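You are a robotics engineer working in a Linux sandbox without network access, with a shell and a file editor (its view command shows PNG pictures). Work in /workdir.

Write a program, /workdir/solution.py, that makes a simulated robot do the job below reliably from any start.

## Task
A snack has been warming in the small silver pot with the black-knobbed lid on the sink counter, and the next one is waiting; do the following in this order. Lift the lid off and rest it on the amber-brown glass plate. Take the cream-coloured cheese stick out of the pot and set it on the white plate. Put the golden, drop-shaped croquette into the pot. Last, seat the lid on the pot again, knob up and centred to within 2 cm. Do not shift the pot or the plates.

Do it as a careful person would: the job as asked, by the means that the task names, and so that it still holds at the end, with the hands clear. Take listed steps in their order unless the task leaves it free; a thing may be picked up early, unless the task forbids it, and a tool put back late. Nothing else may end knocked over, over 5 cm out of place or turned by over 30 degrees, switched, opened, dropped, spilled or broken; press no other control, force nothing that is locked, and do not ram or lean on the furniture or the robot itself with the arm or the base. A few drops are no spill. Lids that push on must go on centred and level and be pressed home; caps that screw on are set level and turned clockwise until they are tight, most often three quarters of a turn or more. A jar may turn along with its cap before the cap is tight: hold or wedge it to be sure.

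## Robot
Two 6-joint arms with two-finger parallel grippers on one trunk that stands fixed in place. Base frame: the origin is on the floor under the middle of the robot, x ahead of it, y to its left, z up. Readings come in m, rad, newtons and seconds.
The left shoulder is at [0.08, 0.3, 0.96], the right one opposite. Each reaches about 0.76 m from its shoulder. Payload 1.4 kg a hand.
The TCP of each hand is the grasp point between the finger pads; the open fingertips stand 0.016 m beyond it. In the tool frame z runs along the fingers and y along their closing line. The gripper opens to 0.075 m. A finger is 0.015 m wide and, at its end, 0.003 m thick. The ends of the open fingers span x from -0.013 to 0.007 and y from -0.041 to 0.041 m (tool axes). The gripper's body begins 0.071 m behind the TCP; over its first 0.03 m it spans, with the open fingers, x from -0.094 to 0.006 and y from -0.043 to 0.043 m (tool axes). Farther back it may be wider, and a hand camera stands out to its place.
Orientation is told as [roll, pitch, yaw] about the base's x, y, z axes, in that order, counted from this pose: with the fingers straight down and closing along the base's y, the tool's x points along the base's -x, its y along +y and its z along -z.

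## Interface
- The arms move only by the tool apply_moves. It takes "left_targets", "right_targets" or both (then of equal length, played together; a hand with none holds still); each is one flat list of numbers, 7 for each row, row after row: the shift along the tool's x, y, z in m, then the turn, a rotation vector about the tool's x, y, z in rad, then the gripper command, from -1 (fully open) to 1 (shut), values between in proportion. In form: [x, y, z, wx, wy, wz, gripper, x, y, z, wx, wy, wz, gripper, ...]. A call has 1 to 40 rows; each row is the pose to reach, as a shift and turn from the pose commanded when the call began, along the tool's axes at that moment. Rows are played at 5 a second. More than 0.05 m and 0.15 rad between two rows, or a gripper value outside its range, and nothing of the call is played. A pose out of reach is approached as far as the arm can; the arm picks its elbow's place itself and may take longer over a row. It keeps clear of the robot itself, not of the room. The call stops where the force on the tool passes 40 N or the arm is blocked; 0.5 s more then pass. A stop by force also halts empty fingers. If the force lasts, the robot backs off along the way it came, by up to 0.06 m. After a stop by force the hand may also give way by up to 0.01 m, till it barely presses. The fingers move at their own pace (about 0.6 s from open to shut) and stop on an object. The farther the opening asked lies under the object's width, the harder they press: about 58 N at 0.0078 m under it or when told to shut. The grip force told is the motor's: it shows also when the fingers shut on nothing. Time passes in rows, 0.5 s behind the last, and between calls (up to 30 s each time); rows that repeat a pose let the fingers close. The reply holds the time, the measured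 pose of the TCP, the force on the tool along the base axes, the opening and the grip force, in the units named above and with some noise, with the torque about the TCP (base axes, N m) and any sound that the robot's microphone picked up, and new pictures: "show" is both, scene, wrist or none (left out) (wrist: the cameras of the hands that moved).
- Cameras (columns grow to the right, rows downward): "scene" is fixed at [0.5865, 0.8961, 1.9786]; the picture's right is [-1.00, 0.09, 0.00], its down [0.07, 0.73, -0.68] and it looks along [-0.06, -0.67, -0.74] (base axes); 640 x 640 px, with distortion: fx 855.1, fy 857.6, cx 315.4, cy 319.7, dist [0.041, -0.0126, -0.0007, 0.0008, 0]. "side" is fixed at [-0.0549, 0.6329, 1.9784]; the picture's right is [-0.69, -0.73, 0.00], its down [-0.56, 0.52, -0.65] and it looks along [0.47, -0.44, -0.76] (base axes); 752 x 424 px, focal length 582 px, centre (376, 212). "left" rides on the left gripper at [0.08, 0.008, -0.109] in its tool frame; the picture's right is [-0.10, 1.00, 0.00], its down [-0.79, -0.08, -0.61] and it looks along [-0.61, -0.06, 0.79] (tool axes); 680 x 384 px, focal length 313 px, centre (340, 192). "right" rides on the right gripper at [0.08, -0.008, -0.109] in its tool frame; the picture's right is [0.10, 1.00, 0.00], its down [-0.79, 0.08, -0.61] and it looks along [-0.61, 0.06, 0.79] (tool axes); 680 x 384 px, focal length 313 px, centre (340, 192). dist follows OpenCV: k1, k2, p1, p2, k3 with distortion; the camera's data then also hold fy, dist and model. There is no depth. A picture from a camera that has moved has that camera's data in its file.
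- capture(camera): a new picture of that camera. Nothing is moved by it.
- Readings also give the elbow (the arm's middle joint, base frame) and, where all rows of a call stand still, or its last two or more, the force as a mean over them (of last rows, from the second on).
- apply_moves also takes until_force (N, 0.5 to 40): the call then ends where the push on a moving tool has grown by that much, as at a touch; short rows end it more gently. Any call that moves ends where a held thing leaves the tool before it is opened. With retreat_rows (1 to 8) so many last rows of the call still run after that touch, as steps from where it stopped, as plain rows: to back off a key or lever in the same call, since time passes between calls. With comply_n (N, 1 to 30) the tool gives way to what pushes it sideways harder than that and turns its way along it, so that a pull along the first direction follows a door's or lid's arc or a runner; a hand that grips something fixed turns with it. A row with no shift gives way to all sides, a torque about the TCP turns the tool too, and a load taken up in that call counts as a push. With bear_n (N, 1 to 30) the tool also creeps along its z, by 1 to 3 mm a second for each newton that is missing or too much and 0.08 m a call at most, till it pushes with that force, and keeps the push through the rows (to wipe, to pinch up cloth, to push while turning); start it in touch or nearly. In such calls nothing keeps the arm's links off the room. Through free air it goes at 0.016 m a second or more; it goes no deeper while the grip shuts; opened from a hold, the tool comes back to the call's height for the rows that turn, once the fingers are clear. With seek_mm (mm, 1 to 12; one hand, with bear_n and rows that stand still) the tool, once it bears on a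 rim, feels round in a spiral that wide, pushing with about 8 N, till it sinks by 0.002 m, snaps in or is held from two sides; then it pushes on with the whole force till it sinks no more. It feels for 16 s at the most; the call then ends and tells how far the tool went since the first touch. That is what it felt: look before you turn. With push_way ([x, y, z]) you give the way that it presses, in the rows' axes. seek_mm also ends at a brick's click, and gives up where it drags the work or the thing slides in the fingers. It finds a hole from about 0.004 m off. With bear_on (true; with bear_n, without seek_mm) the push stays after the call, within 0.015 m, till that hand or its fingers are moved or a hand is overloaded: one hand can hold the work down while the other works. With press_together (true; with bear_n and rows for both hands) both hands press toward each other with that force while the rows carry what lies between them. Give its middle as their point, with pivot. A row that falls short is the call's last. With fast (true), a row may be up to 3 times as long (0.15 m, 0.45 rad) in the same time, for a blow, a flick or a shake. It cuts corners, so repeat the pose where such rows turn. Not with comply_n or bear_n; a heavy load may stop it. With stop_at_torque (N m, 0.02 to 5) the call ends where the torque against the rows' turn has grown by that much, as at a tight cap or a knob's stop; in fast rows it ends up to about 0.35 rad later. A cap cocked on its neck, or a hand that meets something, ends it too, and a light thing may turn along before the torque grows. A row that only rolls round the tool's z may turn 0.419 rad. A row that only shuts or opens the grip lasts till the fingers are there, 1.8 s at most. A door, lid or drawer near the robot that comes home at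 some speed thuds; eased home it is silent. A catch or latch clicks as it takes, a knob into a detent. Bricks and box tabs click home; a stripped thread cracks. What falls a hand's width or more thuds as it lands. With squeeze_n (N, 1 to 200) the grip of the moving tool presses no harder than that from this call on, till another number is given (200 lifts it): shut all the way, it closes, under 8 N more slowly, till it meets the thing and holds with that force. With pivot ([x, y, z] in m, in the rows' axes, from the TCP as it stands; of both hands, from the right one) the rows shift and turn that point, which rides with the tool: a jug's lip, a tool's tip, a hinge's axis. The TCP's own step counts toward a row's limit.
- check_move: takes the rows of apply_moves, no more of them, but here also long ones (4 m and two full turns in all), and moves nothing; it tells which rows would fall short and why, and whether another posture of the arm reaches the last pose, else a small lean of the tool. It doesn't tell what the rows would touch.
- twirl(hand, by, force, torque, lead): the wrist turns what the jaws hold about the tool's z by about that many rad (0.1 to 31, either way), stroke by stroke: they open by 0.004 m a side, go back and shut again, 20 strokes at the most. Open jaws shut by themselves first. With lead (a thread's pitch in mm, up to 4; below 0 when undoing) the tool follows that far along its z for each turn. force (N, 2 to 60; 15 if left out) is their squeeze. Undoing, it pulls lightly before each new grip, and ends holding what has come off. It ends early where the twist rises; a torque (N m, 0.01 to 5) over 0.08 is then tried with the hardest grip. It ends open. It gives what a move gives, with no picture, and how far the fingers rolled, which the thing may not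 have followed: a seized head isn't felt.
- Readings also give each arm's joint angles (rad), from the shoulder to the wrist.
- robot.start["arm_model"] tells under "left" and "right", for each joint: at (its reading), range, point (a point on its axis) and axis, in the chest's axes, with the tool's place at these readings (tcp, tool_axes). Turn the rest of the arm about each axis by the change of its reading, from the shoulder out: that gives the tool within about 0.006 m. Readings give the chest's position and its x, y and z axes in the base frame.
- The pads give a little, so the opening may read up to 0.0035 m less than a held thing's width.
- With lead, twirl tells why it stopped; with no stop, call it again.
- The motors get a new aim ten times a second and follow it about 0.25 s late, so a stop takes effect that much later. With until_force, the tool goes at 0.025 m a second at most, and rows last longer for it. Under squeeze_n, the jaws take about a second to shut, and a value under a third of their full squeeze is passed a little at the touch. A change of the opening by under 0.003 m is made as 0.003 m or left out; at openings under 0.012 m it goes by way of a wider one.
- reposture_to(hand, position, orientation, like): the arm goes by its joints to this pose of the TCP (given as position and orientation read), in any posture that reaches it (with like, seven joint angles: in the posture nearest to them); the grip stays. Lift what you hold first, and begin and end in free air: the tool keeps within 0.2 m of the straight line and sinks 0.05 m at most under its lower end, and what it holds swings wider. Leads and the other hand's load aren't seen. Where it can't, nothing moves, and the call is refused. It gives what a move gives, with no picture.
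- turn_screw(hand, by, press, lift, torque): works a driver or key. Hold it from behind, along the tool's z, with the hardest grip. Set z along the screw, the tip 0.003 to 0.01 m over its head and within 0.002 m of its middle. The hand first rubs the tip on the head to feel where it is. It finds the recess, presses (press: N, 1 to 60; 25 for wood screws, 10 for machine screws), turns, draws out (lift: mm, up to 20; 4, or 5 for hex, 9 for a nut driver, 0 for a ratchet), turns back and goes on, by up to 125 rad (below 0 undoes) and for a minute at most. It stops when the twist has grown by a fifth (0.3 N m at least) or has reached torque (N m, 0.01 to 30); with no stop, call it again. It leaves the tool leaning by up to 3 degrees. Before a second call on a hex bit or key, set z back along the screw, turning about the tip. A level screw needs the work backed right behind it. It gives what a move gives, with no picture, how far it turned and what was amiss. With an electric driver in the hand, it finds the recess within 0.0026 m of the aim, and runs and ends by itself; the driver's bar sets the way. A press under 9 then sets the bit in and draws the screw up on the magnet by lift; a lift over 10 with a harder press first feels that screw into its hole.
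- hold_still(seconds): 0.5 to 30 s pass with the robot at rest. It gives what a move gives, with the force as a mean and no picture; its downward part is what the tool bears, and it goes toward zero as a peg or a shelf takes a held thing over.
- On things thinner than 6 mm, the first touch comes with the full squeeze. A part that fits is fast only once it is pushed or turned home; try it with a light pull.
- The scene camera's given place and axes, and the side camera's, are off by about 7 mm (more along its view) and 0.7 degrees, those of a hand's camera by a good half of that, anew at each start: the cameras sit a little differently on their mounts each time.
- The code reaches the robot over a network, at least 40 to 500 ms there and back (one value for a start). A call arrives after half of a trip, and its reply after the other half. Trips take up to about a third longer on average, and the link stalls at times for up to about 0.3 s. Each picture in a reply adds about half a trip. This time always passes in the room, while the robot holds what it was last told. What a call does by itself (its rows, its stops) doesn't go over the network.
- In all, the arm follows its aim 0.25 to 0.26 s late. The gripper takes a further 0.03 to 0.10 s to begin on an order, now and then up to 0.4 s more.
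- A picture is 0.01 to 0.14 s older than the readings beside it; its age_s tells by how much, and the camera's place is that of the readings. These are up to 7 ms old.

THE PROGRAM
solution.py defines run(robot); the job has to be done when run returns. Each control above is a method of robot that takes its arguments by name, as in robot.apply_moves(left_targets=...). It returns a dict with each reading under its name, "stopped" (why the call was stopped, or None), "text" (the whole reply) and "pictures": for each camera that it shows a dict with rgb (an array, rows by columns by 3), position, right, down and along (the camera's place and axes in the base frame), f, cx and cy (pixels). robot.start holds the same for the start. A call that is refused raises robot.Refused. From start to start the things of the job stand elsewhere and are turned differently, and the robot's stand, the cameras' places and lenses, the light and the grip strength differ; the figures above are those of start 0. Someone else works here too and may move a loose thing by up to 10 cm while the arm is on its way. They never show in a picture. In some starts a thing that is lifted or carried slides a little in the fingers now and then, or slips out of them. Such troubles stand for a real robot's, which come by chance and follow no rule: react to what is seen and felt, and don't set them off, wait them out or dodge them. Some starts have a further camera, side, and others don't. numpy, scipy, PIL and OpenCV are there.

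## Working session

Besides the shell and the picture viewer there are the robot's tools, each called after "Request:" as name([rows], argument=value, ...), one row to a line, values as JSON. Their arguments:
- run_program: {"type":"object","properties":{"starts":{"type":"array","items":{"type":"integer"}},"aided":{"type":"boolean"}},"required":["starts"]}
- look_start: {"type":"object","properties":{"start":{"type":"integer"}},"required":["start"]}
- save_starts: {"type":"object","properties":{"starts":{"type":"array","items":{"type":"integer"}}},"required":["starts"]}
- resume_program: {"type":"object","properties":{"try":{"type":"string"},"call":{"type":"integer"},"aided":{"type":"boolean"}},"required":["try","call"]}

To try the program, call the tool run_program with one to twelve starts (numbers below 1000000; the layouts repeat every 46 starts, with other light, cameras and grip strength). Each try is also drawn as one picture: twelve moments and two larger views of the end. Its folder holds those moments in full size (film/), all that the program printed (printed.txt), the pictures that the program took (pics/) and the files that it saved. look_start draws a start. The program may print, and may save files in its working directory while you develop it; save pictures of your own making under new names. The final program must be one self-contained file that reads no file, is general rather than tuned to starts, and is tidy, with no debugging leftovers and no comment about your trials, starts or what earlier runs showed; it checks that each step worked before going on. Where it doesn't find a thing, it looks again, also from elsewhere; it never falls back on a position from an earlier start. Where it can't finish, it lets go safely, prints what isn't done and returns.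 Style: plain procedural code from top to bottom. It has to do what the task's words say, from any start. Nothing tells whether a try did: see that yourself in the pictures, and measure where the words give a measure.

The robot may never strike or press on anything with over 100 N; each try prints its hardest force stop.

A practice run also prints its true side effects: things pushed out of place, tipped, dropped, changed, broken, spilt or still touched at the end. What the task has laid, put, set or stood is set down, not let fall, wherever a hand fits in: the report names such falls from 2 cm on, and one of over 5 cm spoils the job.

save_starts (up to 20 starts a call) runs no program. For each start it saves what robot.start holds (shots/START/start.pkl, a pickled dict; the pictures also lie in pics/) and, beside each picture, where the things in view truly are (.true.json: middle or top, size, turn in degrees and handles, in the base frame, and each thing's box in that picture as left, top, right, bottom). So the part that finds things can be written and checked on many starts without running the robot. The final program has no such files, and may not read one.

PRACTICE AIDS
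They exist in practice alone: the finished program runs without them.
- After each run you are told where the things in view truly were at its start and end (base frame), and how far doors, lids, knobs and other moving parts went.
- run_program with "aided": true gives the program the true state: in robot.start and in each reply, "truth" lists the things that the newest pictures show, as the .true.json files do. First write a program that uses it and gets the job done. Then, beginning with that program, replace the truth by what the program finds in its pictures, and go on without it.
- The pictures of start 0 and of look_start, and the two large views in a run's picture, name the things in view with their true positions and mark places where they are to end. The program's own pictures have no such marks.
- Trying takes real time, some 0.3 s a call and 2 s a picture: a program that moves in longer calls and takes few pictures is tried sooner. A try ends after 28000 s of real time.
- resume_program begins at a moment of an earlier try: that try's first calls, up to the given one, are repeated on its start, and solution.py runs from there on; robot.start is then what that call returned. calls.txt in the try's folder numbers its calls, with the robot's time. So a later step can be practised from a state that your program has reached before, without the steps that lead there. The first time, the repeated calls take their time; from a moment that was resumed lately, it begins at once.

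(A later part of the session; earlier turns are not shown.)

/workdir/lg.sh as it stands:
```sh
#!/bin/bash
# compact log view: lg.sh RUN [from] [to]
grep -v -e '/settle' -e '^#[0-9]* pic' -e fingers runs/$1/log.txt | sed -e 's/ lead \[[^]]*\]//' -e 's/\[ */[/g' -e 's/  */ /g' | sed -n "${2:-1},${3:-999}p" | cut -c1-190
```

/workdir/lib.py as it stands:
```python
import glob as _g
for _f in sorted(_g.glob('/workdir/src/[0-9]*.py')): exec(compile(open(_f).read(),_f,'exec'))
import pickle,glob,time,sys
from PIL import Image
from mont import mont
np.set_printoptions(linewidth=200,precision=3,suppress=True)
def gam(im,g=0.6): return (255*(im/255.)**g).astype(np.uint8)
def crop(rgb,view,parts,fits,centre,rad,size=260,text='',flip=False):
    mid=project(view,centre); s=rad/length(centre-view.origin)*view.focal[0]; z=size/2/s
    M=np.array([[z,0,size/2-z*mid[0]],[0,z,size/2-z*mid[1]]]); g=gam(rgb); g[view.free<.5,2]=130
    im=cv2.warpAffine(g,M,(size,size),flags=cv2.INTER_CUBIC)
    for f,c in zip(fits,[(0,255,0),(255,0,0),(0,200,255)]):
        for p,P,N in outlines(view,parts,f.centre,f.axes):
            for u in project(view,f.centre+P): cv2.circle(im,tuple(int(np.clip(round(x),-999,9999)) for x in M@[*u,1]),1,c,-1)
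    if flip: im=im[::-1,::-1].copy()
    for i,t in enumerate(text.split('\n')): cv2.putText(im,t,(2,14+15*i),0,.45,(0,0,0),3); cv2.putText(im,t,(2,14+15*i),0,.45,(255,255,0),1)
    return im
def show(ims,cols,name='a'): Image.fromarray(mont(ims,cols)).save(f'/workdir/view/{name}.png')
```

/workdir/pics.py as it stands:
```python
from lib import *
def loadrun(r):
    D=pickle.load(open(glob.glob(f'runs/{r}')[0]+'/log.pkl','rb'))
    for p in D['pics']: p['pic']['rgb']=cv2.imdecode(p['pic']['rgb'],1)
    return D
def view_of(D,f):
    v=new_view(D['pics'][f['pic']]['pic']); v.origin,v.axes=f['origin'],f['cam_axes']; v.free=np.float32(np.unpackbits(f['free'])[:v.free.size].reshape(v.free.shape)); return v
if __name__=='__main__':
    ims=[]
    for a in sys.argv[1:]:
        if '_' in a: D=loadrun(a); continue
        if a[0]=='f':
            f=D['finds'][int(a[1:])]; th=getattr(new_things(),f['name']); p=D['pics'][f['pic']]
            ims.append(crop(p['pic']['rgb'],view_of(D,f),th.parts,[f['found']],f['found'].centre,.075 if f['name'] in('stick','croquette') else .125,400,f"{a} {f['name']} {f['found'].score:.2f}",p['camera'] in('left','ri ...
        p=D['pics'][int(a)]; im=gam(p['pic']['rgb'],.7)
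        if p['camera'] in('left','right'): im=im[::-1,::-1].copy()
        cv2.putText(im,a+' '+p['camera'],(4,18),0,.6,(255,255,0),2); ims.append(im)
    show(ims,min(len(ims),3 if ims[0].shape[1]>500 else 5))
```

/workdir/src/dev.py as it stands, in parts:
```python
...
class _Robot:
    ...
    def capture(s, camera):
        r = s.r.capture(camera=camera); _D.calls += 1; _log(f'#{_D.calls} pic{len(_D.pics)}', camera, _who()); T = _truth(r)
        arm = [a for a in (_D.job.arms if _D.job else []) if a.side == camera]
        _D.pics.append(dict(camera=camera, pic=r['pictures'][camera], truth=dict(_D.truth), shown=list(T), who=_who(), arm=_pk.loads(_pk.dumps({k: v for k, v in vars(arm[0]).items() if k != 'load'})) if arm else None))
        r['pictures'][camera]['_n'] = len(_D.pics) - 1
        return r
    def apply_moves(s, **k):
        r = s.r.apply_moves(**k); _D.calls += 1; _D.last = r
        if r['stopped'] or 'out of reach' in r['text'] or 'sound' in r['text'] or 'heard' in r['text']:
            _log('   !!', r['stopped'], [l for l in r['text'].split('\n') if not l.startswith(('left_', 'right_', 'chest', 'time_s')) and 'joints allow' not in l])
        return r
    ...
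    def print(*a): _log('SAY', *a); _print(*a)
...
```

```bash
cd /workdir && python pics.py 010_start5 f68 010_start18 f85 f99 f114 f129 f141 010_start7 f24 f94 010_start1 f61 010_start4 f31; ./lg.sh 010_start18 130 290 | grep -v -e 'scene\|side' -e twist -e inspect/travel -e " pot 0"
```

```text
 find78 pic46 right lid 0.68/1.00 [0.4398 -0.2957 0.9376] axis [0.02 0. 1. ] r0.05 err [-4.9 2.3 0.1] 0.2s
 plan lid -> pot right cost 1.6 pitch 32 grip 0.036 handles 176 0.1s
#108 t=149 r move_thing/pick/travel 4 at [0.4093 -0.2955 1.023 ] pitch 32 miss [-0.8 0.4 2.4] F [2.0, 0.8, 2.3] gap 0.0466 0.0
 find79 pic47 right lid 0.57/0.81 [0.4405 -0.2958 0.9372] axis [0.01 0.01 1. ] r0.03 err [-4.3 2.3 -0.3] 0.2s
#110 t=151 r move_thing/pick/shift_straight 8 at [0.4368 -0.2951 0.9837] pitch 33 miss [-0.1 0.5 4. ] F [-2.6, 0.5, 0.4] gap 0.0466 0.0
#113 t=156 r move_thing/pick/set_opening 10 at [0.4346 -0.296 0.9754] pitch 32 miss [-2.2 -0.4 -2.4] F [-2.3, 0.1, 1.0] gap 0.0326 33.9
 !! stopped in row 16 (right hand): the held thing left the tool; the commanded pose is now the measured one ['stopped in row 16 (right hand): the held thing left the tool; the commanded pos
#114 t=161 r move_thing/place/travel 22 at [0.468 -0.0934 1.0808] pitch 33 miss [0. 0. 0.] F [0.7, 0.7, 0.8] gap 0.0 0.0
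SAY Setback: the right hand stopped short: stopped in row 16 (right hand): the held thing left the tool; the commanded pose is now the measured one.
#115 t=162 r do_step/recover/set_opening 3 at [0.468 -0.0936 1.0808] pitch 33 miss [0. -0.2 0. ] F [-0.2, -0.6, -0.2] gap 0.0099 0.1
#116 t=164 r do_step/recover/shift_straight 8 at [0.4483 -0.103 1.1249] pitch 33 miss [-0.2 -0.2 0.5] F [-4.8, -3.2, -4.7] gap 0.0099 0.1
 TRUE lid [0.476, -0.177, 0.974] tilt 32 yaw -94.0 [[0.474, -0.186, 0.989]]
 TRUE amber [0.447, -0.299, 0.932] tilt 0 yaw 86.0 
 TRUE pot [0.49, -0.038, 0.958] tilt 0 yaw -4.0 
 find80 pic48 right lid 0.12/0.80 [0.4271 -0.0945 0.9533] axis [-0.04 0.07 1. ] r0.05 err [-49.6 83.7 -3.3] 0.2s
 find81 pic48 right lid 0.21/0.94 [0.5452 0.0236 0.9365] axis [-0.01 -0.04 1. ] r0.14 err [69.1 199.9 -20. ] 0.4s
 find82 pic48 right lid 0.31/0.79 [0.4754 -0.1672 0.9544] axis [-0.22 -0.29 0.93] r0.14 err [-4.4 4.6 -3.3] 1.6s
 find83 pic48 right lid 0.48/0.80 [0.4659 -0.16 0.9617] axis [-0.08 -0.55 0.83] r0.14 err [-11.5 7.4 2.3] 1.9s
 find84 pic48 right lid 0.22/0.95 [0.5191 -0.0568 0.9972] axis [0.27 0.02 0.96] r0.07 err [47.8 120.6 40.1] 0.6s
 find85 pic49 right lid 0.47/1.00 [0.4706 -0.1624 0.9613] axis [-0.11 -0.56 0.82] r0.05 err [-7.4 4.7 1.6] 0.2s
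 find86 pic49 right lid 0.24/1.00 [0.4807 -0.1823 0.9439] axis [-0.15 0.07 0.99] r0.14 err [2.2 -4.1 -12.8] 0.4s
 find87 pic49 right lid 0.39/1.00 [0.4714 -0.1675 0.9574] axis [-0.11 -0.4 0.91] r0.14 err [-6.5 2.5 -0.7] 1.7s
 find88 pic49 right lid 0.61/1.00 [0.4731 -0.1638 0.9599] axis [-0.16 -0.51 0.84] r0.14 err [-5.7 4.2 0.6] 2.1s
 find89 pic49 right lid 0.24/0.95 [0.4115 -0.048 0.9941] axis [-0.22 -0.32 0.92] r0.07 err [-68.3 123.3 36.3] 0.5s
 plan lid -> pot left cost 4.1 pitch 48 grip 0.036 handles 176 0.1s
#121 t=179 r take_turn/park/travel 8 at [0.2621 -0.3 1.1015] pitch 32 miss [2.1 0. 1.6] F [1.5, 1.8, 1.3] gap 0.0748 0.1
 find98 pic55 left lid 0.56/1.00 [0.4688 -0.1785 0.962 ] axis [-0.17 -0.49 0.85] r0.05 err [-10.3 -10.1 2.9] 0.2s
 plan lid -> pot left cost 4.7 pitch 52 grip 0.036 handles 176 0.0s
#131 t=191 l move_thing/pick/travel 11 at [0.4449 -0.1546 1.0341] pitch 53 miss [-0.9 0.3 7.7] F [0.7, -3.5, 3.0] gap 0.0479 0.0
 find99 pic56 left lid 0.36/1.00 [0.4828 -0.1932 0.9656] axis [-0.21 -0.44 0.87] r0.03 err [3.1 -23.9 6.9] 0.2s
SAY Setback: the lid has moved.
#133 t=192 l do_step/recover/set_opening 3 at [0.4447 -0.1546 1.0338] pitch 53 miss [-1.1 0.2 7.4] F [-1.2, 0.9, 0.1] gap 0.0581 0.0
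#134 t=194 l do_step/recover/shift_straight 8 at [0.4351 -0.1281 1.0599] pitch 52 miss [2.6 -2.8 -8.7] F [1.3, -1.9, -0.1] gap 0.0581 0.0
#135 t=200 l take_turn/park/travel 22 at [0.2628 0.3006 1.0976] pitch 32 miss [2.8 0.5 -2.4] F [1.9, -3.9, 0.1] gap 0.0581 0.1
 find100 pic57 right lid 0.60/1.00 [0.4725 -0.1618 0.9595] axis [-0.15 -0.51 0.84] r0.05 err [-6.2 6.2 0.2] 0.2s
 plan lid -> pot left cost 4.3 pitch 48 grip 0.036 handles 176 0.1s
#138 t=204 r take_turn/park/travel 7 at [0.2616 -0.2977 1.1018] pitch 32 miss [1.5 2.3 1.9] F [0.9, 2.4, -1.8] gap 0.0748 0.1
 find109 pic63 left lid 0.51/1.00 [0.4702 -0.177 0.9615] axis [-0.17 -0.49 0.85] r0.05 err [-8.7 -8.7 2.4] 0.2s
 find110 pic63 left lid 0.22/0.84 [0.5344 -0.0869 0.9479] axis [-0.14 0.02 0.99] r0.14 err [56. 90.6 -8.8] 0.4s
 find111 pic63 left lid 0.23/0.80 [0.5239 -0.0769 0.9588] axis [-0.2 -0.01 0.98] r0.14 err [44.4 100. 2. ] 1.4s
 find112 pic63 left lid 0.50/1.00 [0.4687 -0.1744 0.9638] axis [-0.17 -0.5 0.85] r0.14 err [-10.4 -6.2 4.7] 1.7s
 find113 pic63 left lid 0.32/0.65 [0.4586 -0.0399 0.9882] axis [-0.27 0.05 0.96] r0.07 err [-22.2 138. 31. ] 1.2s
 plan lid -> pot left cost 4.6 pitch 52 grip 0.036 handles 176 0.0s
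#148 t=220 l move_thing/pick/travel 11 at [0.4458 -0.1535 1.033 ] pitch 52 miss [-1.4 -0.1 7.1] F [-4.0, 3.3, 0.1] gap 0.0479 0.1
 find114 pic64 left lid 0.34/1.00 [0.4851 -0.1909 0.9656] axis [-0.2 -0.44 0.88] r0.03 err [5.6 -21.6 7. ] 0.2s
SAY Setback: the lid has moved.
#150 t=222 l do_step/recover/set_opening 3 at [0.4465 -0.154 1.0342] pitch 53 miss [-0.7 -0.5 8.3] F [-0.7, 0.0, 0.6] gap 0.0581 0.0
#151 t=224 l do_step/recover/shift_straight 8 at [0.4371 -0.1278 1.0598] pitch 52 miss [3.5 -3.4 -8. ] F [3.1, -3.5, 0.4] gap 0.0581 0.0
#152 t=229 l take_turn/park/travel 22 at [0.2617 0.2988 1.0968] pitch 32 miss [1.7 -1.2 -3.2] F [-0.1, -1.2, -2.1] gap 0.0581 0.2
 find115 pic65 right lid 0.60/1.00 [0.4724 -0.1617 0.9597] axis [-0.15 -0.51 0.85] r0.05 err [-6.3 6.3 0.5] 0.2s
 plan lid -> pot left cost 4.3 pitch 48 grip 0.036 handles 176 0.1s
#155 t=233 r take_turn/park/travel 7 at [0.2634 -0.2982 1.1016] pitch 32 miss [3.3 1.8 1.7] F [0.8, 0.3, 1.2] gap 0.0748 0.0
 find124 pic71 left lid 0.53/1.00 [0.4697 -0.1765 0.9612] axis [-0.17 -0.5 0.85] r0.05 err [-9.2 -8.2 2.1] 0.2s
 find125 pic71 left lid 0.23/0.65 [0.3965 -0.1332 0.9303] axis [-0.06 -0.01 1. ] r0.14 err [-80.5 43.5 -26.2] 0.4s
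 find126 pic71 left lid 0.54/1.00 [0.4783 -0.1885 0.9523] axis [-0.18 -0.48 0.86] r0.14 err [-0.8 -19.9 -6.6] 1.4s
 find127 pic71 left lid 0.49/1.00 [0.4676 -0.1733 0.9637] axis [-0.16 -0.5 0.85] r0.14 err [-11.2 -5. 4.6] 1.6s
 find128 pic71 left lid 0.26/0.60 [0.4551 -0.0158 0.9969] axis [-0.11 0.27 0.96] r0.07 err [-22.7 165.9 39.7] 1.2s
 plan lid -> pot left cost 4.6 pitch 52 grip 0.036 handles 176 0.0s
#165 t=249 l move_thing/pick/travel 11 at [0.4455 -0.1518 1.0312] pitch 52 miss [-1.4 1.2 5.6] F [-2.0, 1.5, -1.1] gap 0.0479 0.1
 find129 pic72 left lid 0.29/1.00 [0.4817 -0.1785 0.9668] axis [-0.2 -0.44 0.88] r0.03 err [2.2 -9.2 8.1] 0.2s
SAY Setback: the lid has moved.
#167 t=251 l do_step/recover/set_opening 3 at [0.4455 -0.1517 1.0313] pitch 52 miss [-1.4 1.3 5.7] F [-2.1, 0.9, 0.0] gap 0.0581 0.0
#168 t=253 l do_step/recover/shift_straight 8 at [0.4368 -0.1271 1.0626] pitch 53 miss [3.5 -4.6 -3.1] F [5.1, -6.6, 3.1] gap 0.0581 0.1
#169 t=258 l take_turn/park/travel 22 at [0.262 0.2998 1.097 ] pitch 32 miss [1.9 -0.2 -3. ] F [0.0, -2.8, -4.5] gap 0.0581 0.0
 find130 pic73 right lid 0.60/1.00 [0.4724 -0.1618 0.9596] axis [-0.15 -0.51 0.84] r0.05 err [-6.3 6.2 0.3] 0.2s
 plan lid -> pot left cost 4.3 pitch 48 grip 0.036 handles 176 0.1s
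#172 t=262 r take_turn/park/travel 7 at [0.2618 -0.2995 1.102 ] pitch 32 miss [1.7 0.5 2.1] F [1.8, 0.9, 1.9] gap 0.0748 0.0
 find136 pic79 left lid 0.55/1.00 [0.4689 -0.1745 0.9624] axis [-0.16 -0.5 0.85] r0.05 err [-9.9 -6.2 3.3] 0.2s
 find137 pic79 left lid 0.24/0.63 [0.3936 -0.1284 0.9312] axis [0.01 -0.08 1. ] r0.14 err [-82.2 47.1 -25.3] 0.4s
 find138 pic79 left lid 0.52/1.00 [0.4772 -0.1848 0.953 ] axis [-0.2 -0.45 0.87] r0.14 err [-2.3 -15.6 -5.7] 1.5s
 find139 pic79 left lid 0.53/1.00 [0.4677 -0.1728 0.9635] axis [-0.15 -0.5 0.85] r0.14 err [-11. -4.6 4.4] 1.7s
 find140 pic79 left lid 0.26/0.65 [0.466 -0.041 0.9833] axis [-0.29 0.03 0.96] r0.07 err [-15.1 136.6 26. ] 1.2s
 plan lid -> pot left cost 4.6 pitch 52 grip 0.036 handles 176 0.0s
#182 t=278 l move_thing/pick/travel 11 at [0.4459 -0.1516 1.0326] pitch 52 miss [-0.3 -0.5 5.8] F [-2.6, 0.3, 0.3] gap 0.0479 0.1
 find141 pic80 left lid 0.31/1.00 [0.4809 -0.1753 0.9673] axis [-0.2 -0.45 0.87] r0.03 err [1.4 -6.1 8.6] 0.2s
#184 t=280 l move_thing/pick/shift_straight 8 at [0.4735 -0.1854 1.0106] pitch 53 miss [1.4 1.1 6.9] F [-5.3, 7.2, -2.2] gap 0.0483 0.0
#186 t=284 l move_thing/pick/set_opening 10 at [0.4746 -0.1862 1.0053] pitch 53 miss [2.8 0.1 3.6] F [1.2, -0.9, 2.6] gap 0.033 34.8
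#187 t=288 l move_thing/place/travel 16 at [0.4756 -0.0403 1.0554] pitch 74 miss [1.6 -2. -1.9] F [3.4, -3.0, 1.6] gap 0.033 33.9
 TRUE lid [0.486, -0.042, 1.024] tilt 9 yaw -61.0 [[0.488, -0.042, 1.042]]
 TRUE amber [0.445, -0.301, 0.932] tilt 0 yaw 87.0 
 find145 pic84 left other 0.23/1.00 [0.4777 -0.0465 0.9897] axis [0.08 -0.16 0.98] r0.01 0.2s
#192 t=290 l move_thing/place/travel 2 at [0.4756 -0.0403 1.0554] pitch 74 miss [1.6 -2. -1.9] F [3.2, -3.0, 1.0] gap 0.033 34.3
#193 t=292 l place/lower/shift_straight 4 at [0.4754 -0.0414 1.0525] pitch 76 miss [1.2 -2.9 11.1] F [1.5, -0.4, 2.3] gap 0.033 34.3
#197 t=297 l place/let_go/set_opening 5 at [0.4728 -0.0373 1.0399] pitch 76 miss [-1.3 1.1 6.5] F [-0.5, 0.4, 0.7] gap 0.0428 0.2
#198 t=299 l place/let_go/shift_straight 9 at [0.441 -0.0112 1.0709] pitch 79 miss [2.7 -2.8 1.4] F [2.5, -2.6, 0.2] gap 0.0428 0.0
 TRUE lid [0.487, -0.042, 1.017] tilt 3 yaw -61.0 [[0.487, -0.041, 1.034]]
 find147 pic85 left lid 0.64/1.00 [0.4765 -0.0462 1.0018] axis [0.03 0.03 1. ] r0.05 err [-10. -3.6 2.3] 0.2s
#201 t=306 l park/travel 14 at [0.2617 0.3 1.1013] pitch 32 miss [1.6 0. 1.3] F [0.6, -2.3, 2.9] gap 0.0748 0.1
SAY Done.
END cpu 57 t 306.1
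```

View /workdir/view/a.png

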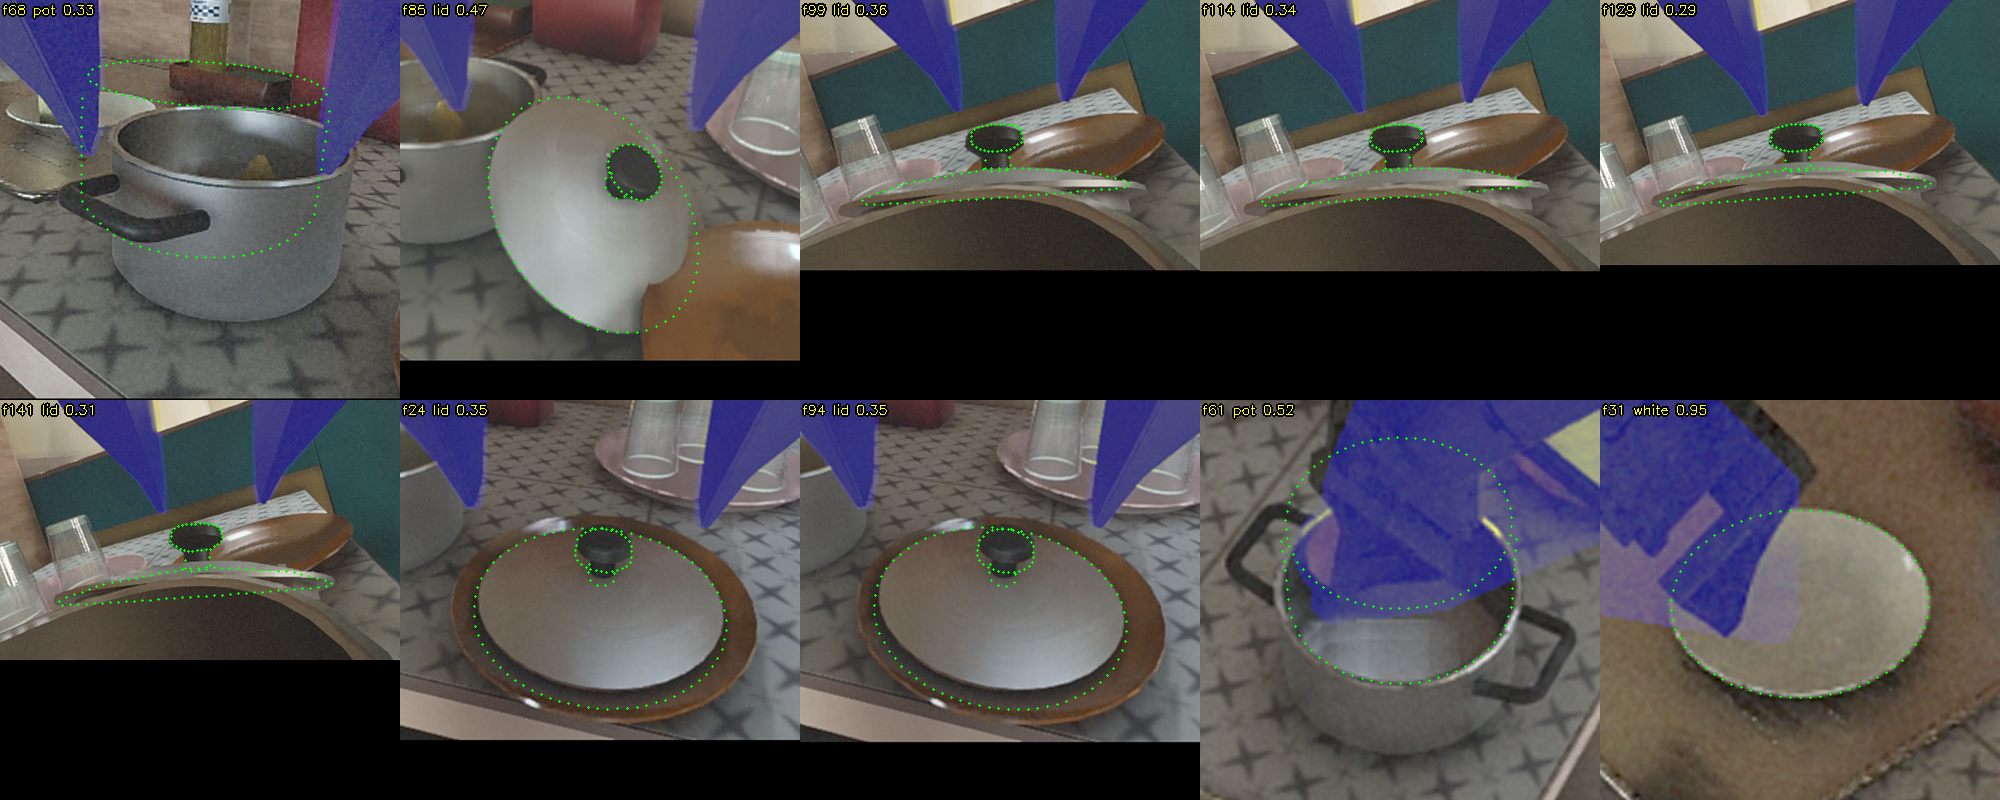

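```bash
cd /workdir && for s in 1 3 6 2; do echo == $s; n=$(grep -n "pick/set_opening" runs/010_start$s/log.txt | tail -1 | cut -d: -f1); head -n $n runs/010_start$s/log.txt | grep -e "\(left\|right\) pot 0.*r0.05" | tail -3 | head -2 | sed -e 's/\[ */[/g' -e 's/  */ /g'; head -n $n runs/010_start$s/log.txt | grep "TRUE pot" | tail -2;  tail -n +$n runs/010_start$s/log.txt | grep -v -e '^#[0-9]* pic' -e 'scene\|side' -e travel | sed -e 's/\[ */[/g' -e 's/  */ /g' -e 's/place\///' | cut -c1-170; done
```

```text
== 1
 find71 pic41 right pot 0.84/1.00 [0.5804 -0.0378 0.9206] axis [0. -0. 1.] r0.05 err [-0.5 -4.9 0.1] 0.1s
 find73 pic42 right pot 0.74/0.95 [0.5807 -0.0365 0.9206] axis [-0. -0. 1.] r0.05 err [-0.4 -3.6 0.1] 0.1s
      TRUE pot [0.581, -0.033, 0.958] tilt 0 yaw 1.0 
#117 t=192 r move_thing/pick/set_opening 10 at [0.5359 -0.2756 0.976 ] pitch 48 miss [0.7 0.6 1.1] lead [2.3 -0.3 0.3] F [-1.6, 0.5, 0.5] gap 0.0325 37.4
 TRUE lid [0.58, -0.04, 1.032] tilt 1 yaw -77.0 [[0.58, -0.04, 1.05]]
 find81 pic50 left fingers 0.64/1.00 [0.0023 -0.0002 -0.0023] axis [0. -0. 1.] r0.01 0.1s
 find84 pic50 left pot 0.66/0.73 [0.5787 -0.0346 0.9198] axis [-0. -0.01 1. ] r0.13 err [-2.4 -1.9 -0.7] 0.2s
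 find85 pic51 right other 0.64/0.92 [0.5786 -0.0391 1.0155] axis [0.02 0.01 1. ] r0.01 0.2s
 find86 pic51 right pot 0.09/0.07 [0.5798 -0.0358 0.9201] axis [-0.01 0.01 1. ] r0.01 err [-1.7 -2.4 -0.4] 0.1s
#124 t=202 r lower/shift_straight 4 at [0.5771 -0.0398 1.0417] pitch 49 miss [1. -1.7 -0.2] lead [0. 0. 0.] F [4.8, 3.1, 4.7] gap 0.0325 36.7
#125 t=203 r lower/settle 3 at [0.5769 -0.0396 1.0413] pitch 50 miss [0.8 -1.5 7.4] lead [-0.4 0.7 0.7] F [5.5, 2.4, 4.4] gap 0.0325 37.2
#126 t=205 r lower/settle 3 at [0.5768 -0.0388 1.0404] pitch 51 miss [0.7 -0.7 6.5] lead [-0.8 1.3 -2.4] F [-1.3, -0.8, 1.4] gap 0.0325 37.1
#127 t=206 r lower/settle 3 at [0.5767 -0.0384 1.0401] pitch 52 miss [0.6 -0.3 6.2] lead [-1.1 1.6 -4. ] F [-5.6, -3.9, -1.7] gap 0.0325 37.1
#128 t=208 r let_go/set_opening 5 at [0.5761 -0.0376 1.0402] pitch 52 miss [0. 0.5 6.3] lead [-1.1 1.6 -4. ] F [-1.6, -0.2, 0.3] gap 0.0425 0.0
#129 t=210 r let_go/shift_straight 10 at [0.5452 -0.0543 1.0755] pitch 51 miss [3.5 1.6 -5.7] lead [0. 0. 0.] F [3.8, 1.1, 1.0] gap 0.0425 0.0
 TRUE lid [0.582, -0.038, 1.017] tilt 3 yaw -77.0 [[0.582, -0.037, 1.034]]
 TRUE pot [0.582, -0.033, 0.958] tilt 0 yaw 1.0 
 find87 pic52 right fingers 0.61/1.00 [-0.0061 0.0016 0.0052] axis [0. -0. 1.] r0.01 0.1s
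 find88 pic52 right lid 0.64/1.00 [0.5794 -0.0399 1.0002] axis [-0.01 0.04 1. ] r0.05 err [-2.7 -1.1 0.7] 0.2s
SAY Done.
END cpu 26 t 216.5
== 3
 find87 pic51 right pot 0.81/0.99 [0.4388 -0.4698 0.9195] axis [0.01 -0. 1. ] r0.05 err [-1.9 -1.8 -1. ] 0.1s
 find89 pic52 right pot 0.75/0.95 [0.4395 -0.4711 0.92 ] axis [-0. 0. 1.] r0.05 err [-1.5 -3.1 -0.5] 0.2s
      TRUE pot [0.441, -0.468, 0.958] tilt 0 yaw -43.0 
#132 t=205 r move_thing/pick/set_opening 10 at [0.1855 -0.6875 0.9884] pitch 21 miss [-0.4 0.4 1.6] lead [0.4 -0.4 -2.4] F [-0.3, 0.7, 1.0] gap 0.0324 35.8
 TRUE lid [0.438, -0.47, 1.037] tilt 1 yaw -122.0 [[0.438, -0.47, 1.054]]
 find97 pic60 left fingers 0.65/1.00 [-0.0051 0. 0.0059] axis [0. -0. 1.] r0.01 0.1s
 find100 pic61 right other 0.69/0.69 [0.4382 -0.4718 1.0205] axis [-0.01 0.02 1. ] r0.01 0.1s
 find101 pic61 right pot 0.00/0.00 [0.4394 -0.4714 0.92 ] axis [0. 0. 1.] r0.01 err [-1.6 -3.4 -0.5] 0.1s
#139 t=215 r lower/shift_straight 3 at [0.4359 -0.4702 1.0459] pitch 19 miss [-0.3 -0.3 -0.2] lead [0. 0. 0.] F [8.1, -3.8, 7.8] gap 0.0324 36.1
#140 t=216 r lower/settle 3 at [0.4358 -0.47 1.0451] pitch 20 miss [-0.4 -0. 7. ] lead [0.1 0.1 0.7] F [2.9, -1.0, 6.1] gap 0.0324 35.8
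#141 t=217 r lower/settle 3 at [0.437 -0.4702 1.0435] pitch 21 miss [0.9 -0.2 5.3] lead [0.3 0.1 -2.3] F [-0.7, 0.9, 3.5] gap 0.0323 35.8
#142 t=218 r lower/settle 3 at [0.4366 -0.4702 1.043 ] pitch 21 miss [0.5 -0.3 4.8] lead [-0.1 0.2 -4. ] F [-5.5, 2.0, -0.7] gap 0.0323 36.0
#143 t=220 r let_go/set_opening 5 at [0.4366 -0.4701 1.0431] pitch 21 miss [0.5 -0.2 4.9] lead [-0.1 0.2 -4. ] F [-3.0, 2.6, 0.2] gap 0.0422 0.0
#144 t=223 r let_go/shift_straight 10 at [0.4197 -0.4623 1.1003] pitch 26 miss [-0.1 0.8 0.7] lead [0. 0. 0.] F [-5.6, 2.7, -5.0] gap 0.0422 0.1
 TRUE lid [0.44, -0.469, 1.016] tilt 2 yaw -122.0 [[0.44, -0.469, 1.034]]
 find102 pic62 right fingers 0.65/1.00 [-0.0055 0.0025 0.0007] axis [0. 0. 1.] r0.01 0.1s
 find103 pic62 right lid 0.64/1.00 [0.4404 -0.4727 0.9988] axis [0. 0.04 1. ] r0.05 err [0.4 -2.9 0.3] 0.2s
SAY Done.
END cpu 27 t 227.2
== 6
 find68 pic41 right pot 0.82/1.00 [0.5889 0.0071 0.9228] axis [0. -0.01 1. ] r0.05 err [-7. 2.7 2.3] 0.1s
 find69 pic42 right pot 0.77/0.95 [0.5886 0.0073 0.9225] axis [0. -0.01 1. ] r0.05 err [-7.2 3. 2. ] 0.1s
      TRUE pot [0.604, -0.002, 0.958] tilt 0 yaw 1.0 
      TRUE pot [0.596, 0.004, 0.958] tilt 0 yaw 1.0 
#114 t=178 r move_thing/pick/set_opening 10 at [0.5724 -0.24 0.9781] pitch 48 miss [-0.6 0.1 0.3] lead [1.7 0.7 0.3] F [-0.4, -0.3, 0.3] gap 0.0328 40.7
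 TRUE lid [0.597, -0.001, 1.033] tilt 3 yaw -82.0 [[0.596, 0.0, 1.051]]
 find76 pic50 left fingers 0.68/1.00 [-0.0028 -0.0016 -0.0002] axis [0. -0. 1.] r0.01 0.1s
 find79 pic50 left pot 0.73/0.68 [0.5878 0.0073 0.9199] axis [0. -0.01 1. ] r0.13 err [-8.1 3.2 -0.6] 0.2s
 find80 pic51 right other 0.57/0.92 [0.5902 0.0039 1.0186] axis [-0.05 0.01 1. ] r0.01 0.2s
 find81 pic51 right pot 0.16/0.10 [0.5876 0.008 0.9205] axis [0.04 0.02 1. ] r0.01 err [-7. 4.6 0. ] 0.1s
#121 t=187 r lower/shift_straight 4 at [0.5809 0.0024 1.0449] pitch 49 miss [-1.2 -1.4 2.4] lead [0. 0. 0.] F [5.5, 4.0, 1.8] gap 0.0328 40.7
#122 t=188 r lower/settle 3 at [0.5836 0.0051 1.0394] pitch 50 miss [1.5 1.3 4.9] lead [0.5 0.6 -0.4] F [4.5, 1.5, 2.1] gap 0.0328 40.4
#123 t=190 r lower/settle 3 at [0.5829 0.0043 1.0391] pitch 50 miss [0.7 0.5 4.6] lead [-0.1 0.1 -2.5] F [-10.2, -6.7, -5.4] gap 0.0328 40.3
#124 t=191 r lower/settle 3 at [0.5823 0.0043 1.0391] pitch 50 miss [0.1 0.5 4.6] lead [-0.4 -0.1 -4. ] F [-8.6, -4.0, -3.4] gap 0.0328 40.6
#125 t=193 r let_go/set_opening 5 at [0.5821 0.0046 1.0389] pitch 50 miss [-0.1 0.8 4.4] lead [-0.4 -0.1 -4. ] F [-2.3, -1.7, -0.9] gap 0.0428 0.1
#126 t=195 r let_go/shift_straight 9 at [0.5528 -0.0135 1.075 ] pitch 50 miss [3.1 2.7 -6. ] lead [0. 0. 0.] F [3.9, 2.3, 1.2] gap 0.0428 0.1
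 TRUE lid [0.595, 0.005, 1.013] tilt 0 yaw -83.0 [[0.595, 0.005, 1.031]]
 TRUE croquette [0.622, -0.009, 0.952] tilt 0 yaw -68.0 
 find82 pic52 right lid 0.66/1.00 [0.5882 0.0075 0.9981] axis [0. -0. 1.] r0.05 err [-6.7 2.4 2.6] 0.2s
SAY Done.
END cpu 28 t 200.9
== 2
 find70 pic41 right pot 0.78/1.00 [0.5689 -0.0496 0.9208] axis [0.01 -0. 1. ] r0.05 err [-0.9 -7.7 0.3] 0.1s
 find72 pic42 right pot 0.73/0.92 [0.5704 -0.0502 0.9219] axis [-0. -0. 1.] r0.05 err [0.2 -8.3 1.4] 0.2s
      TRUE pot [0.57, -0.042, 0.958] tilt 0 yaw -2.0 
#107 t=174 r move_thing/pick/set_opening 10 at [0.5283 -0.3299 0.9765] pitch 44 miss [1.9 -0.4 1.1] lead [1.9 0.2 0.9] F [0.4, -0.6, 0.9] gap 0.0325 33.6
 TRUE lid [0.569, -0.048, 1.038] tilt 2 yaw -86.0 [[0.569, -0.047, 1.055]]
 find81 pic50 left pot 0.77/0.74 [0.5699 -0.0503 0.92 ] axis [0.02 -0.02 1. ] r0.13 err [0.7 -8.9 -0.5] 0.2s
 find82 pic51 right other 0.64/0.73 [0.5697 -0.0542 1.0201] axis [-0.03 0.02 1. ] r0.01 0.2s
 find83 pic51 right pot 0.06/0.03 [0.5701 -0.0505 0.9201] axis [-0.01 0.01 1. ] r0.01 err [-0.3 -8.1 -0.4] 0.1s
#114 t=184 r lower/shift_straight 3 at [0.568 -0.0509 1.0403] pitch 44 miss [0.4 1.3 -2.5] lead [0. 0. 0.] F [5.7, 3.2, 3.7] gap 0.0325 33.1
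#115 t=185 r lower/settle 3 at [0.5689 -0.0508 1.037 ] pitch 44 miss [1.3 1.4 2.2] lead [-0.2 -0.5 1.7] F [5.3, 2.4, 3.6] gap 0.0325 33.5
#116 t=187 r lower/settle 3 at [0.5688 -0.051 1.0367] pitch 45 miss [1.3 1.2 1.9] lead [-0.7 -1.1 0.8] F [6.8, 3.3, 3.8] gap 0.0325 33.5
#117 t=188 r lower/settle 3 at [0.5689 -0.0508 1.0364] pitch 45 miss [1.4 1.4 1.6] lead [-1.3 -1.7 -0. ] F [-1.2, -0.1, -0.9] gap 0.0325 33.2
#118 t=190 r lower/settle 3 at [0.5668 -0.0523 1.0366] pitch 45 miss [-0.7 -0.1 1.8] lead [-1.9 -2.3 -0.7] F [-11.4, -5.5, -7.0] gap 0.0325 33.2
#119 t=192 r let_go/set_opening 5 at [0.5667 -0.0526 1.037 ] pitch 45 miss [-0.8 -0.4 2.2] lead [-1.9 -2.3 -0.7] F [-3.7, -1.5, -2.9] gap 0.0425 0.1
#120 t=194 r let_go/shift_straight 9 at [0.5374 -0.0668 1.0738] pitch 44 miss [1.8 1.8 -8.2] lead [0. 0. 0.] F [3.5, 1.8, 1.0] gap 0.0425 0.1
 TRUE lid [0.568, -0.043, 1.013] tilt 0 yaw -85.0 [[0.568, -0.043, 1.031]]
 TRUE croquette [0.584, -0.033, 0.952] tilt 0 yaw 25.0 
 find84 pic52 right fingers 0.49/1.00 [-0.011 -0.0009 -0.0057] axis [-0. 0. 1.] r0.01 0.1s
 find85 pic52 right lid 0.63/1.00 [0.5687 -0.0501 0.9963] axis [0.01 0. 1. ] r0.05 err [0.8 -7.1 0.8] 0.2s
SAY Done.
END cpu 26 t 199.8
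```

```bash
cd /workdir && awk '/plan croquette/{f=1} /plan lid -> pot/{f=0} f' runs/010_start6/log.txt | grep -v -e '^#[0-9]* pic' -e 'scene\|side' -e fingers -e twist | sed -e 's/\[ */[/g' -e 's/  */ /g' -e 's/place\///' | cut -c1-170 | tail -n +9; sed -n '120,129p' runs/010_start1/calls.txt | cut -c1-150
cat > solution.py <<'E'
import numpy as np
from scipy.spatial.transform import Rotation
def run(robot):
    def say(tag,r):
        print(tag,r['right_position'],r['right_orientation'],r['right_ft_force'],r['right_finger_gap'],r['stopped'],[l for l in r['text'].split('\n') if not l.startswith(('left_','right_','chest'))])
    def tr():
        print([(t['name'],t['centre'],t['tilt']) for t in robot.capture(camera='scene')['truth'] if 'small pot' in t['name']])
    r=robot.start; say('start',r); tr()
    R=Rotation.from_euler('xyz',r['right_orientation']).as_matrix()@np.diag([-1.,1,-1])
    down=(-R[2]).tolist()
    r=robot.apply_moves(right_targets=[0,0,0,0,0,0,1]*3,bear_n=4,seek_mm=6,push_way=down); say('seek',r); tr()
    r=robot.apply_moves(right_targets=[0,0,0,0,0,0,-.15]*5); say('open',r); tr()
    r=robot.apply_moves(right_targets=sum([list(k*.01*R[2])+[0,0,0,-.15] for k in range(1,6)],[])); say('up',r); tr()
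E
```

```text
 plan croquette -> pot left cost 1.8 pitch 52 grip 0.001 handles 0 2.1s
#79 t=124 l move_thing/pick/travel 7 at [0.4819 0.1541 0.975 ] pitch 52 miss [-0.5 -1.7 2.3] lead [0. 0. 0.] F [1.5, -1.4, 1.9] gap 0.0599 0.1
 find58 pic34 left croquette 0.69/1.00 [0.5258 0.1396 0.9367] axis [0. 0. 1.] r0.03 err [1.9 1.6 -1.3] 0.1s
#81 t=127 l move_thing/pick/shift_straight 8 at [0.5159 0.1418 0.941 ] pitch 51 miss [-4.8 0.5 -1.6] lead [0. 0. 0.] F [-3.9, 1.1, -0.2] gap 0.0599 0.0
#82 t=128 l move_thing/pick/settle 3 at [0.5196 0.1421 0.941 ] pitch 51 miss [-1.1 0.8 0.4] lead [2.1 -0.2 0.8] F [-2.2, 0.3, -0.1] gap 0.0599 0.0
#83 t=132 l move_thing/pick/set_opening 10 at [0.5218 0.1405 0.9434] pitch 52 miss [1.1 -0.8 2.8] lead [2.1 -0.2 0.8] F [-1.6, 0.3, -0.5] gap 0.042 5.4
#84 t=136 l move_thing/travel 17 at [0.6255 -0.0099 1.0383] pitch 58 miss [-2.1 2.5 3.6] lead [0. 0. 0.] F [-2.5, 2.6, -0.6] gap 0.042 5.3
 TRUE croquette [0.628, -0.01, 1.041] tilt 6 yaw -68.0 
 find61 pic37 right pot 0.75/0.81 [0.603 0.0008 0.9201] axis [0.02 0.01 1. ] r0.13 err [-0.3 3.3 -0.4] 0.2s
 find62 pic38 left other 0.33/0.76 [0.6297 -0.0128 1.0312] axis [-0.07 0.02 1. ] r0.01 0.1s
 find63 pic38 left pot 0.37/0.32 [0.6015 -0.0027 0.9209] axis [0.01 0. 1. ] r0.01 err [-2.2 -0.6 0.4] 0.0s
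#89 t=139 l move_thing/travel 2 at [0.6261 -0.0105 1.0339] pitch 58 miss [-1. 1.2 -1.3] lead [0. 0. 0.] F [2.7, -1.7, 0.9] gap 0.042 5.0
#90 t=142 l lower/shift_straight 10 at [0.6245 -0.0111 0.9539] pitch 52 miss [-2.6 0.6 -9.3] lead [0. 0. 0.] F [5.6, -2.9, 1.3] gap 0.042 5.1
#91 t=143 l lower/settle 3 at [0.6254 -0.0115 0.9519] pitch 53 miss [-1.7 0.2 -3.3] lead [1.1 -0.3 4.5] F [2.5, -2.1, -0.7] gap 0.042 5.6
#92 t=144 l lower/settle 3 at [0.627 -0.0122 0.9586] pitch 53 miss [-0.1 -0.5 3.4] lead [1.8 -0.3 5.9] F [2.4, -1.0, 1.2] gap 0.042 5.7
#93 t=146 l lower/settle 3 at [0.6265 -0.0118 0.9535] pitch 53 miss [-0.6 -0.1 -1.7] lead [1.8 -0.1 4.5] F [5.6, -3.2, 0.8] gap 0.042 5.5
#94 t=148 l let_go/set_opening 5 at [0.6265 -0.0117 0.9532] pitch 53 miss [-0.6 0. -2. ] lead [1.8 -0.1 4.5] F [2.7, -1.2, 0.3] gap 0.0521 0.1
#95 t=150 l let_go/shift_straight 8 at [0.5949 0.0056 0.9867] pitch 53 miss [3.2 -2.2 -6.8] lead [0. 0. 0.] F [6.3, -3.7, 0.7] gap 0.0521 0.1
#96 t=152 l check_outcome/inspect/travel 10 at [0.4243 0.0936 1.1163] pitch 31 miss [3.9 0. -6.2] lead [0. 0. 0.] F [-0.6, -0.3, -2.2] gap 0.075 0.1
 TRUE croquette [0.623, -0.009, 0.952] tilt 0 yaw -68.0 
 TRUE pot [0.596, 0.004, 0.958] tilt 0 yaw 1.0 
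 find65 pic39 left pot 0.79/1.00 [0.5952 0.0063 0.9213] axis [0. 0. 1.] r0.05 err [-0.7 2.4 0.8] 0.1s
#98 t=155 l check_outcome/inspect/travel 6 at [0.5067 0.0465 1.0408] pitch 35 miss [-3. 1.3 1.4] lead [0. 0. 0.] F [-10.9, 4.8, -6.6] gap 0.075 0.1
 find67 pic40 left pot 0.72/0.96 [0.5959 0.0068 0.9208] axis [0. 0. 1.] r0.05 err [-0.1 2.8 0.3] 0.2s
 gold share 0.110
120 197.5 s capture
121 197.9 s capture
122 198.8 s capture
123 200.4 s apply_moves
124 202.0 s apply_moves
125 203.3 s apply_moves
126 204.7 s apply_moves
127 206.1 s apply_moves
128 207.8 s apply_moves
129 210.5 s apply_moves
```

Request:
resume_program(try="010_start1", call=127, aided=true)

```text
start 1: the program ran to its end; ended at 228 s after 7 calls; force stops 0; side effects: none; picture: runs/011_start1/film.png
truly, at the start (base frame, m): small pot lid middle [0.582, -0.037, 1.022], turned -89.0 degrees; side plate middle [0.542, -0.275, 0.932], turned 177.0 degrees; curd cheese stick middle [0.581, -0.013, 0.961], turned -89.0 degrees; side plate middle [0.695, 0.309, 0.934], turned -57.0 degrees; chicken croquette middle [0.489, 0.148, 0.948], turned 137.0 degrees; small pot middle [0.581, -0.033, 0.958], turned 1.0 degrees; steel beaker middle [0.624, -0.208, 0.604], turned -89.0 degrees
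truly, at the end (base frame, m): small pot lid middle [0.586, -0.033, 1.013], turned -76.0 degrees; side plate middle [0.542, -0.275, 0.932], turned 177.0 degrees; curd cheese stick middle [0.674, 0.309, 0.964], turned -89.0 degrees; side plate middle [0.695, 0.309, 0.934], turned -57.0 degrees; chicken croquette middle [0.61, -0.018, 0.952], turned 120.0 degrees; small pot middle [0.584, -0.034, 0.958], turned 3.0 degrees; drinking glass middle [0.795, -0.237, 0.97], turned -89.0 degrees; spoon middle [0.942, -0.001, 1.011], turned 0.0 degrees; cutlery holder middle [0.941, 0.018, 1.002], turned -89.0 degrees; glass tray middle [0.816, -0.294, 0.93], turned -89.0 degrees; drinking glass middle [0.861, -0.294, 0.97], turned -89.0 degrees; spoon middle [0.954, 0.037, 1.013], turned 17.0 degrees; drinking glass middle [0.797, -0.353, 0.97], turned -89.0 degrees; fork middle [0.974, 0.002, 1.016], turned 1.0 degrees; flat lid middle [0.691, 0.014, 0.652], turned -89.0 degrees
start [0.5769, -0.0394, 1.0395] [0.063, -0.892, 0.395] [-5.2, -3.4, -1.3] 0.0325 None ['time_s: 206.1', "right joints allow a turn about the tool's z of: [1.92, -2.094]"]
[('small pot lid', [0.582, -0.038, 1.018], 1), ('small pot', [0.582, -0.033, 0.958], 0)]
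seek [0.5804, -0.0356, 1.034] [0.101, -1.028, 0.377] [0.0, 0.3, 1.1] 0.0325 stopped in row 3 (right hand): it sank and bears again, or is held from two sides; the commanded pose is now the measured one ['time_s: 222.8', "right joints allow a turn about the tool's z of: [1.92, -2.094]", 'the right tool went since the first touch: [0.0032, 0.0045, -0.0058]', 'stopped in row 3 (right hand): it sank and bears again, or is held from two sides; the commanded pose is now the measured one']
[('small pot lid', [0.586, -0.033, 1.014], 0), ('small pot', [0.584, -0.034, 0.958], 0)]
open [0.5803, -0.0354, 1.0341] [0.103, -1.028, 0.377] [0.0, -0.7, -0.1] 0.0435 None ['time_s: 225.2', "right joints allow a turn about the tool's z of: [1.92, -2.094]"]
[('small pot lid', [0.586, -0.033, 1.013], 0), ('small pot', [0.584, -0.034, 0.958], 0)]
up [0.5748, -0.0387, 1.0736] [0.099, -1.012, 0.378] [-4.1, -1.0, -3.1] 0.0435 None ['time_s: 227.3', "right joints allow a turn about the tool's z of: [1.92, -2.094]"]
[('small pot lid', [0.586, -0.033, 1.013], 0), ('small pot', [0.584, -0.034, 0.958], 0)]
```

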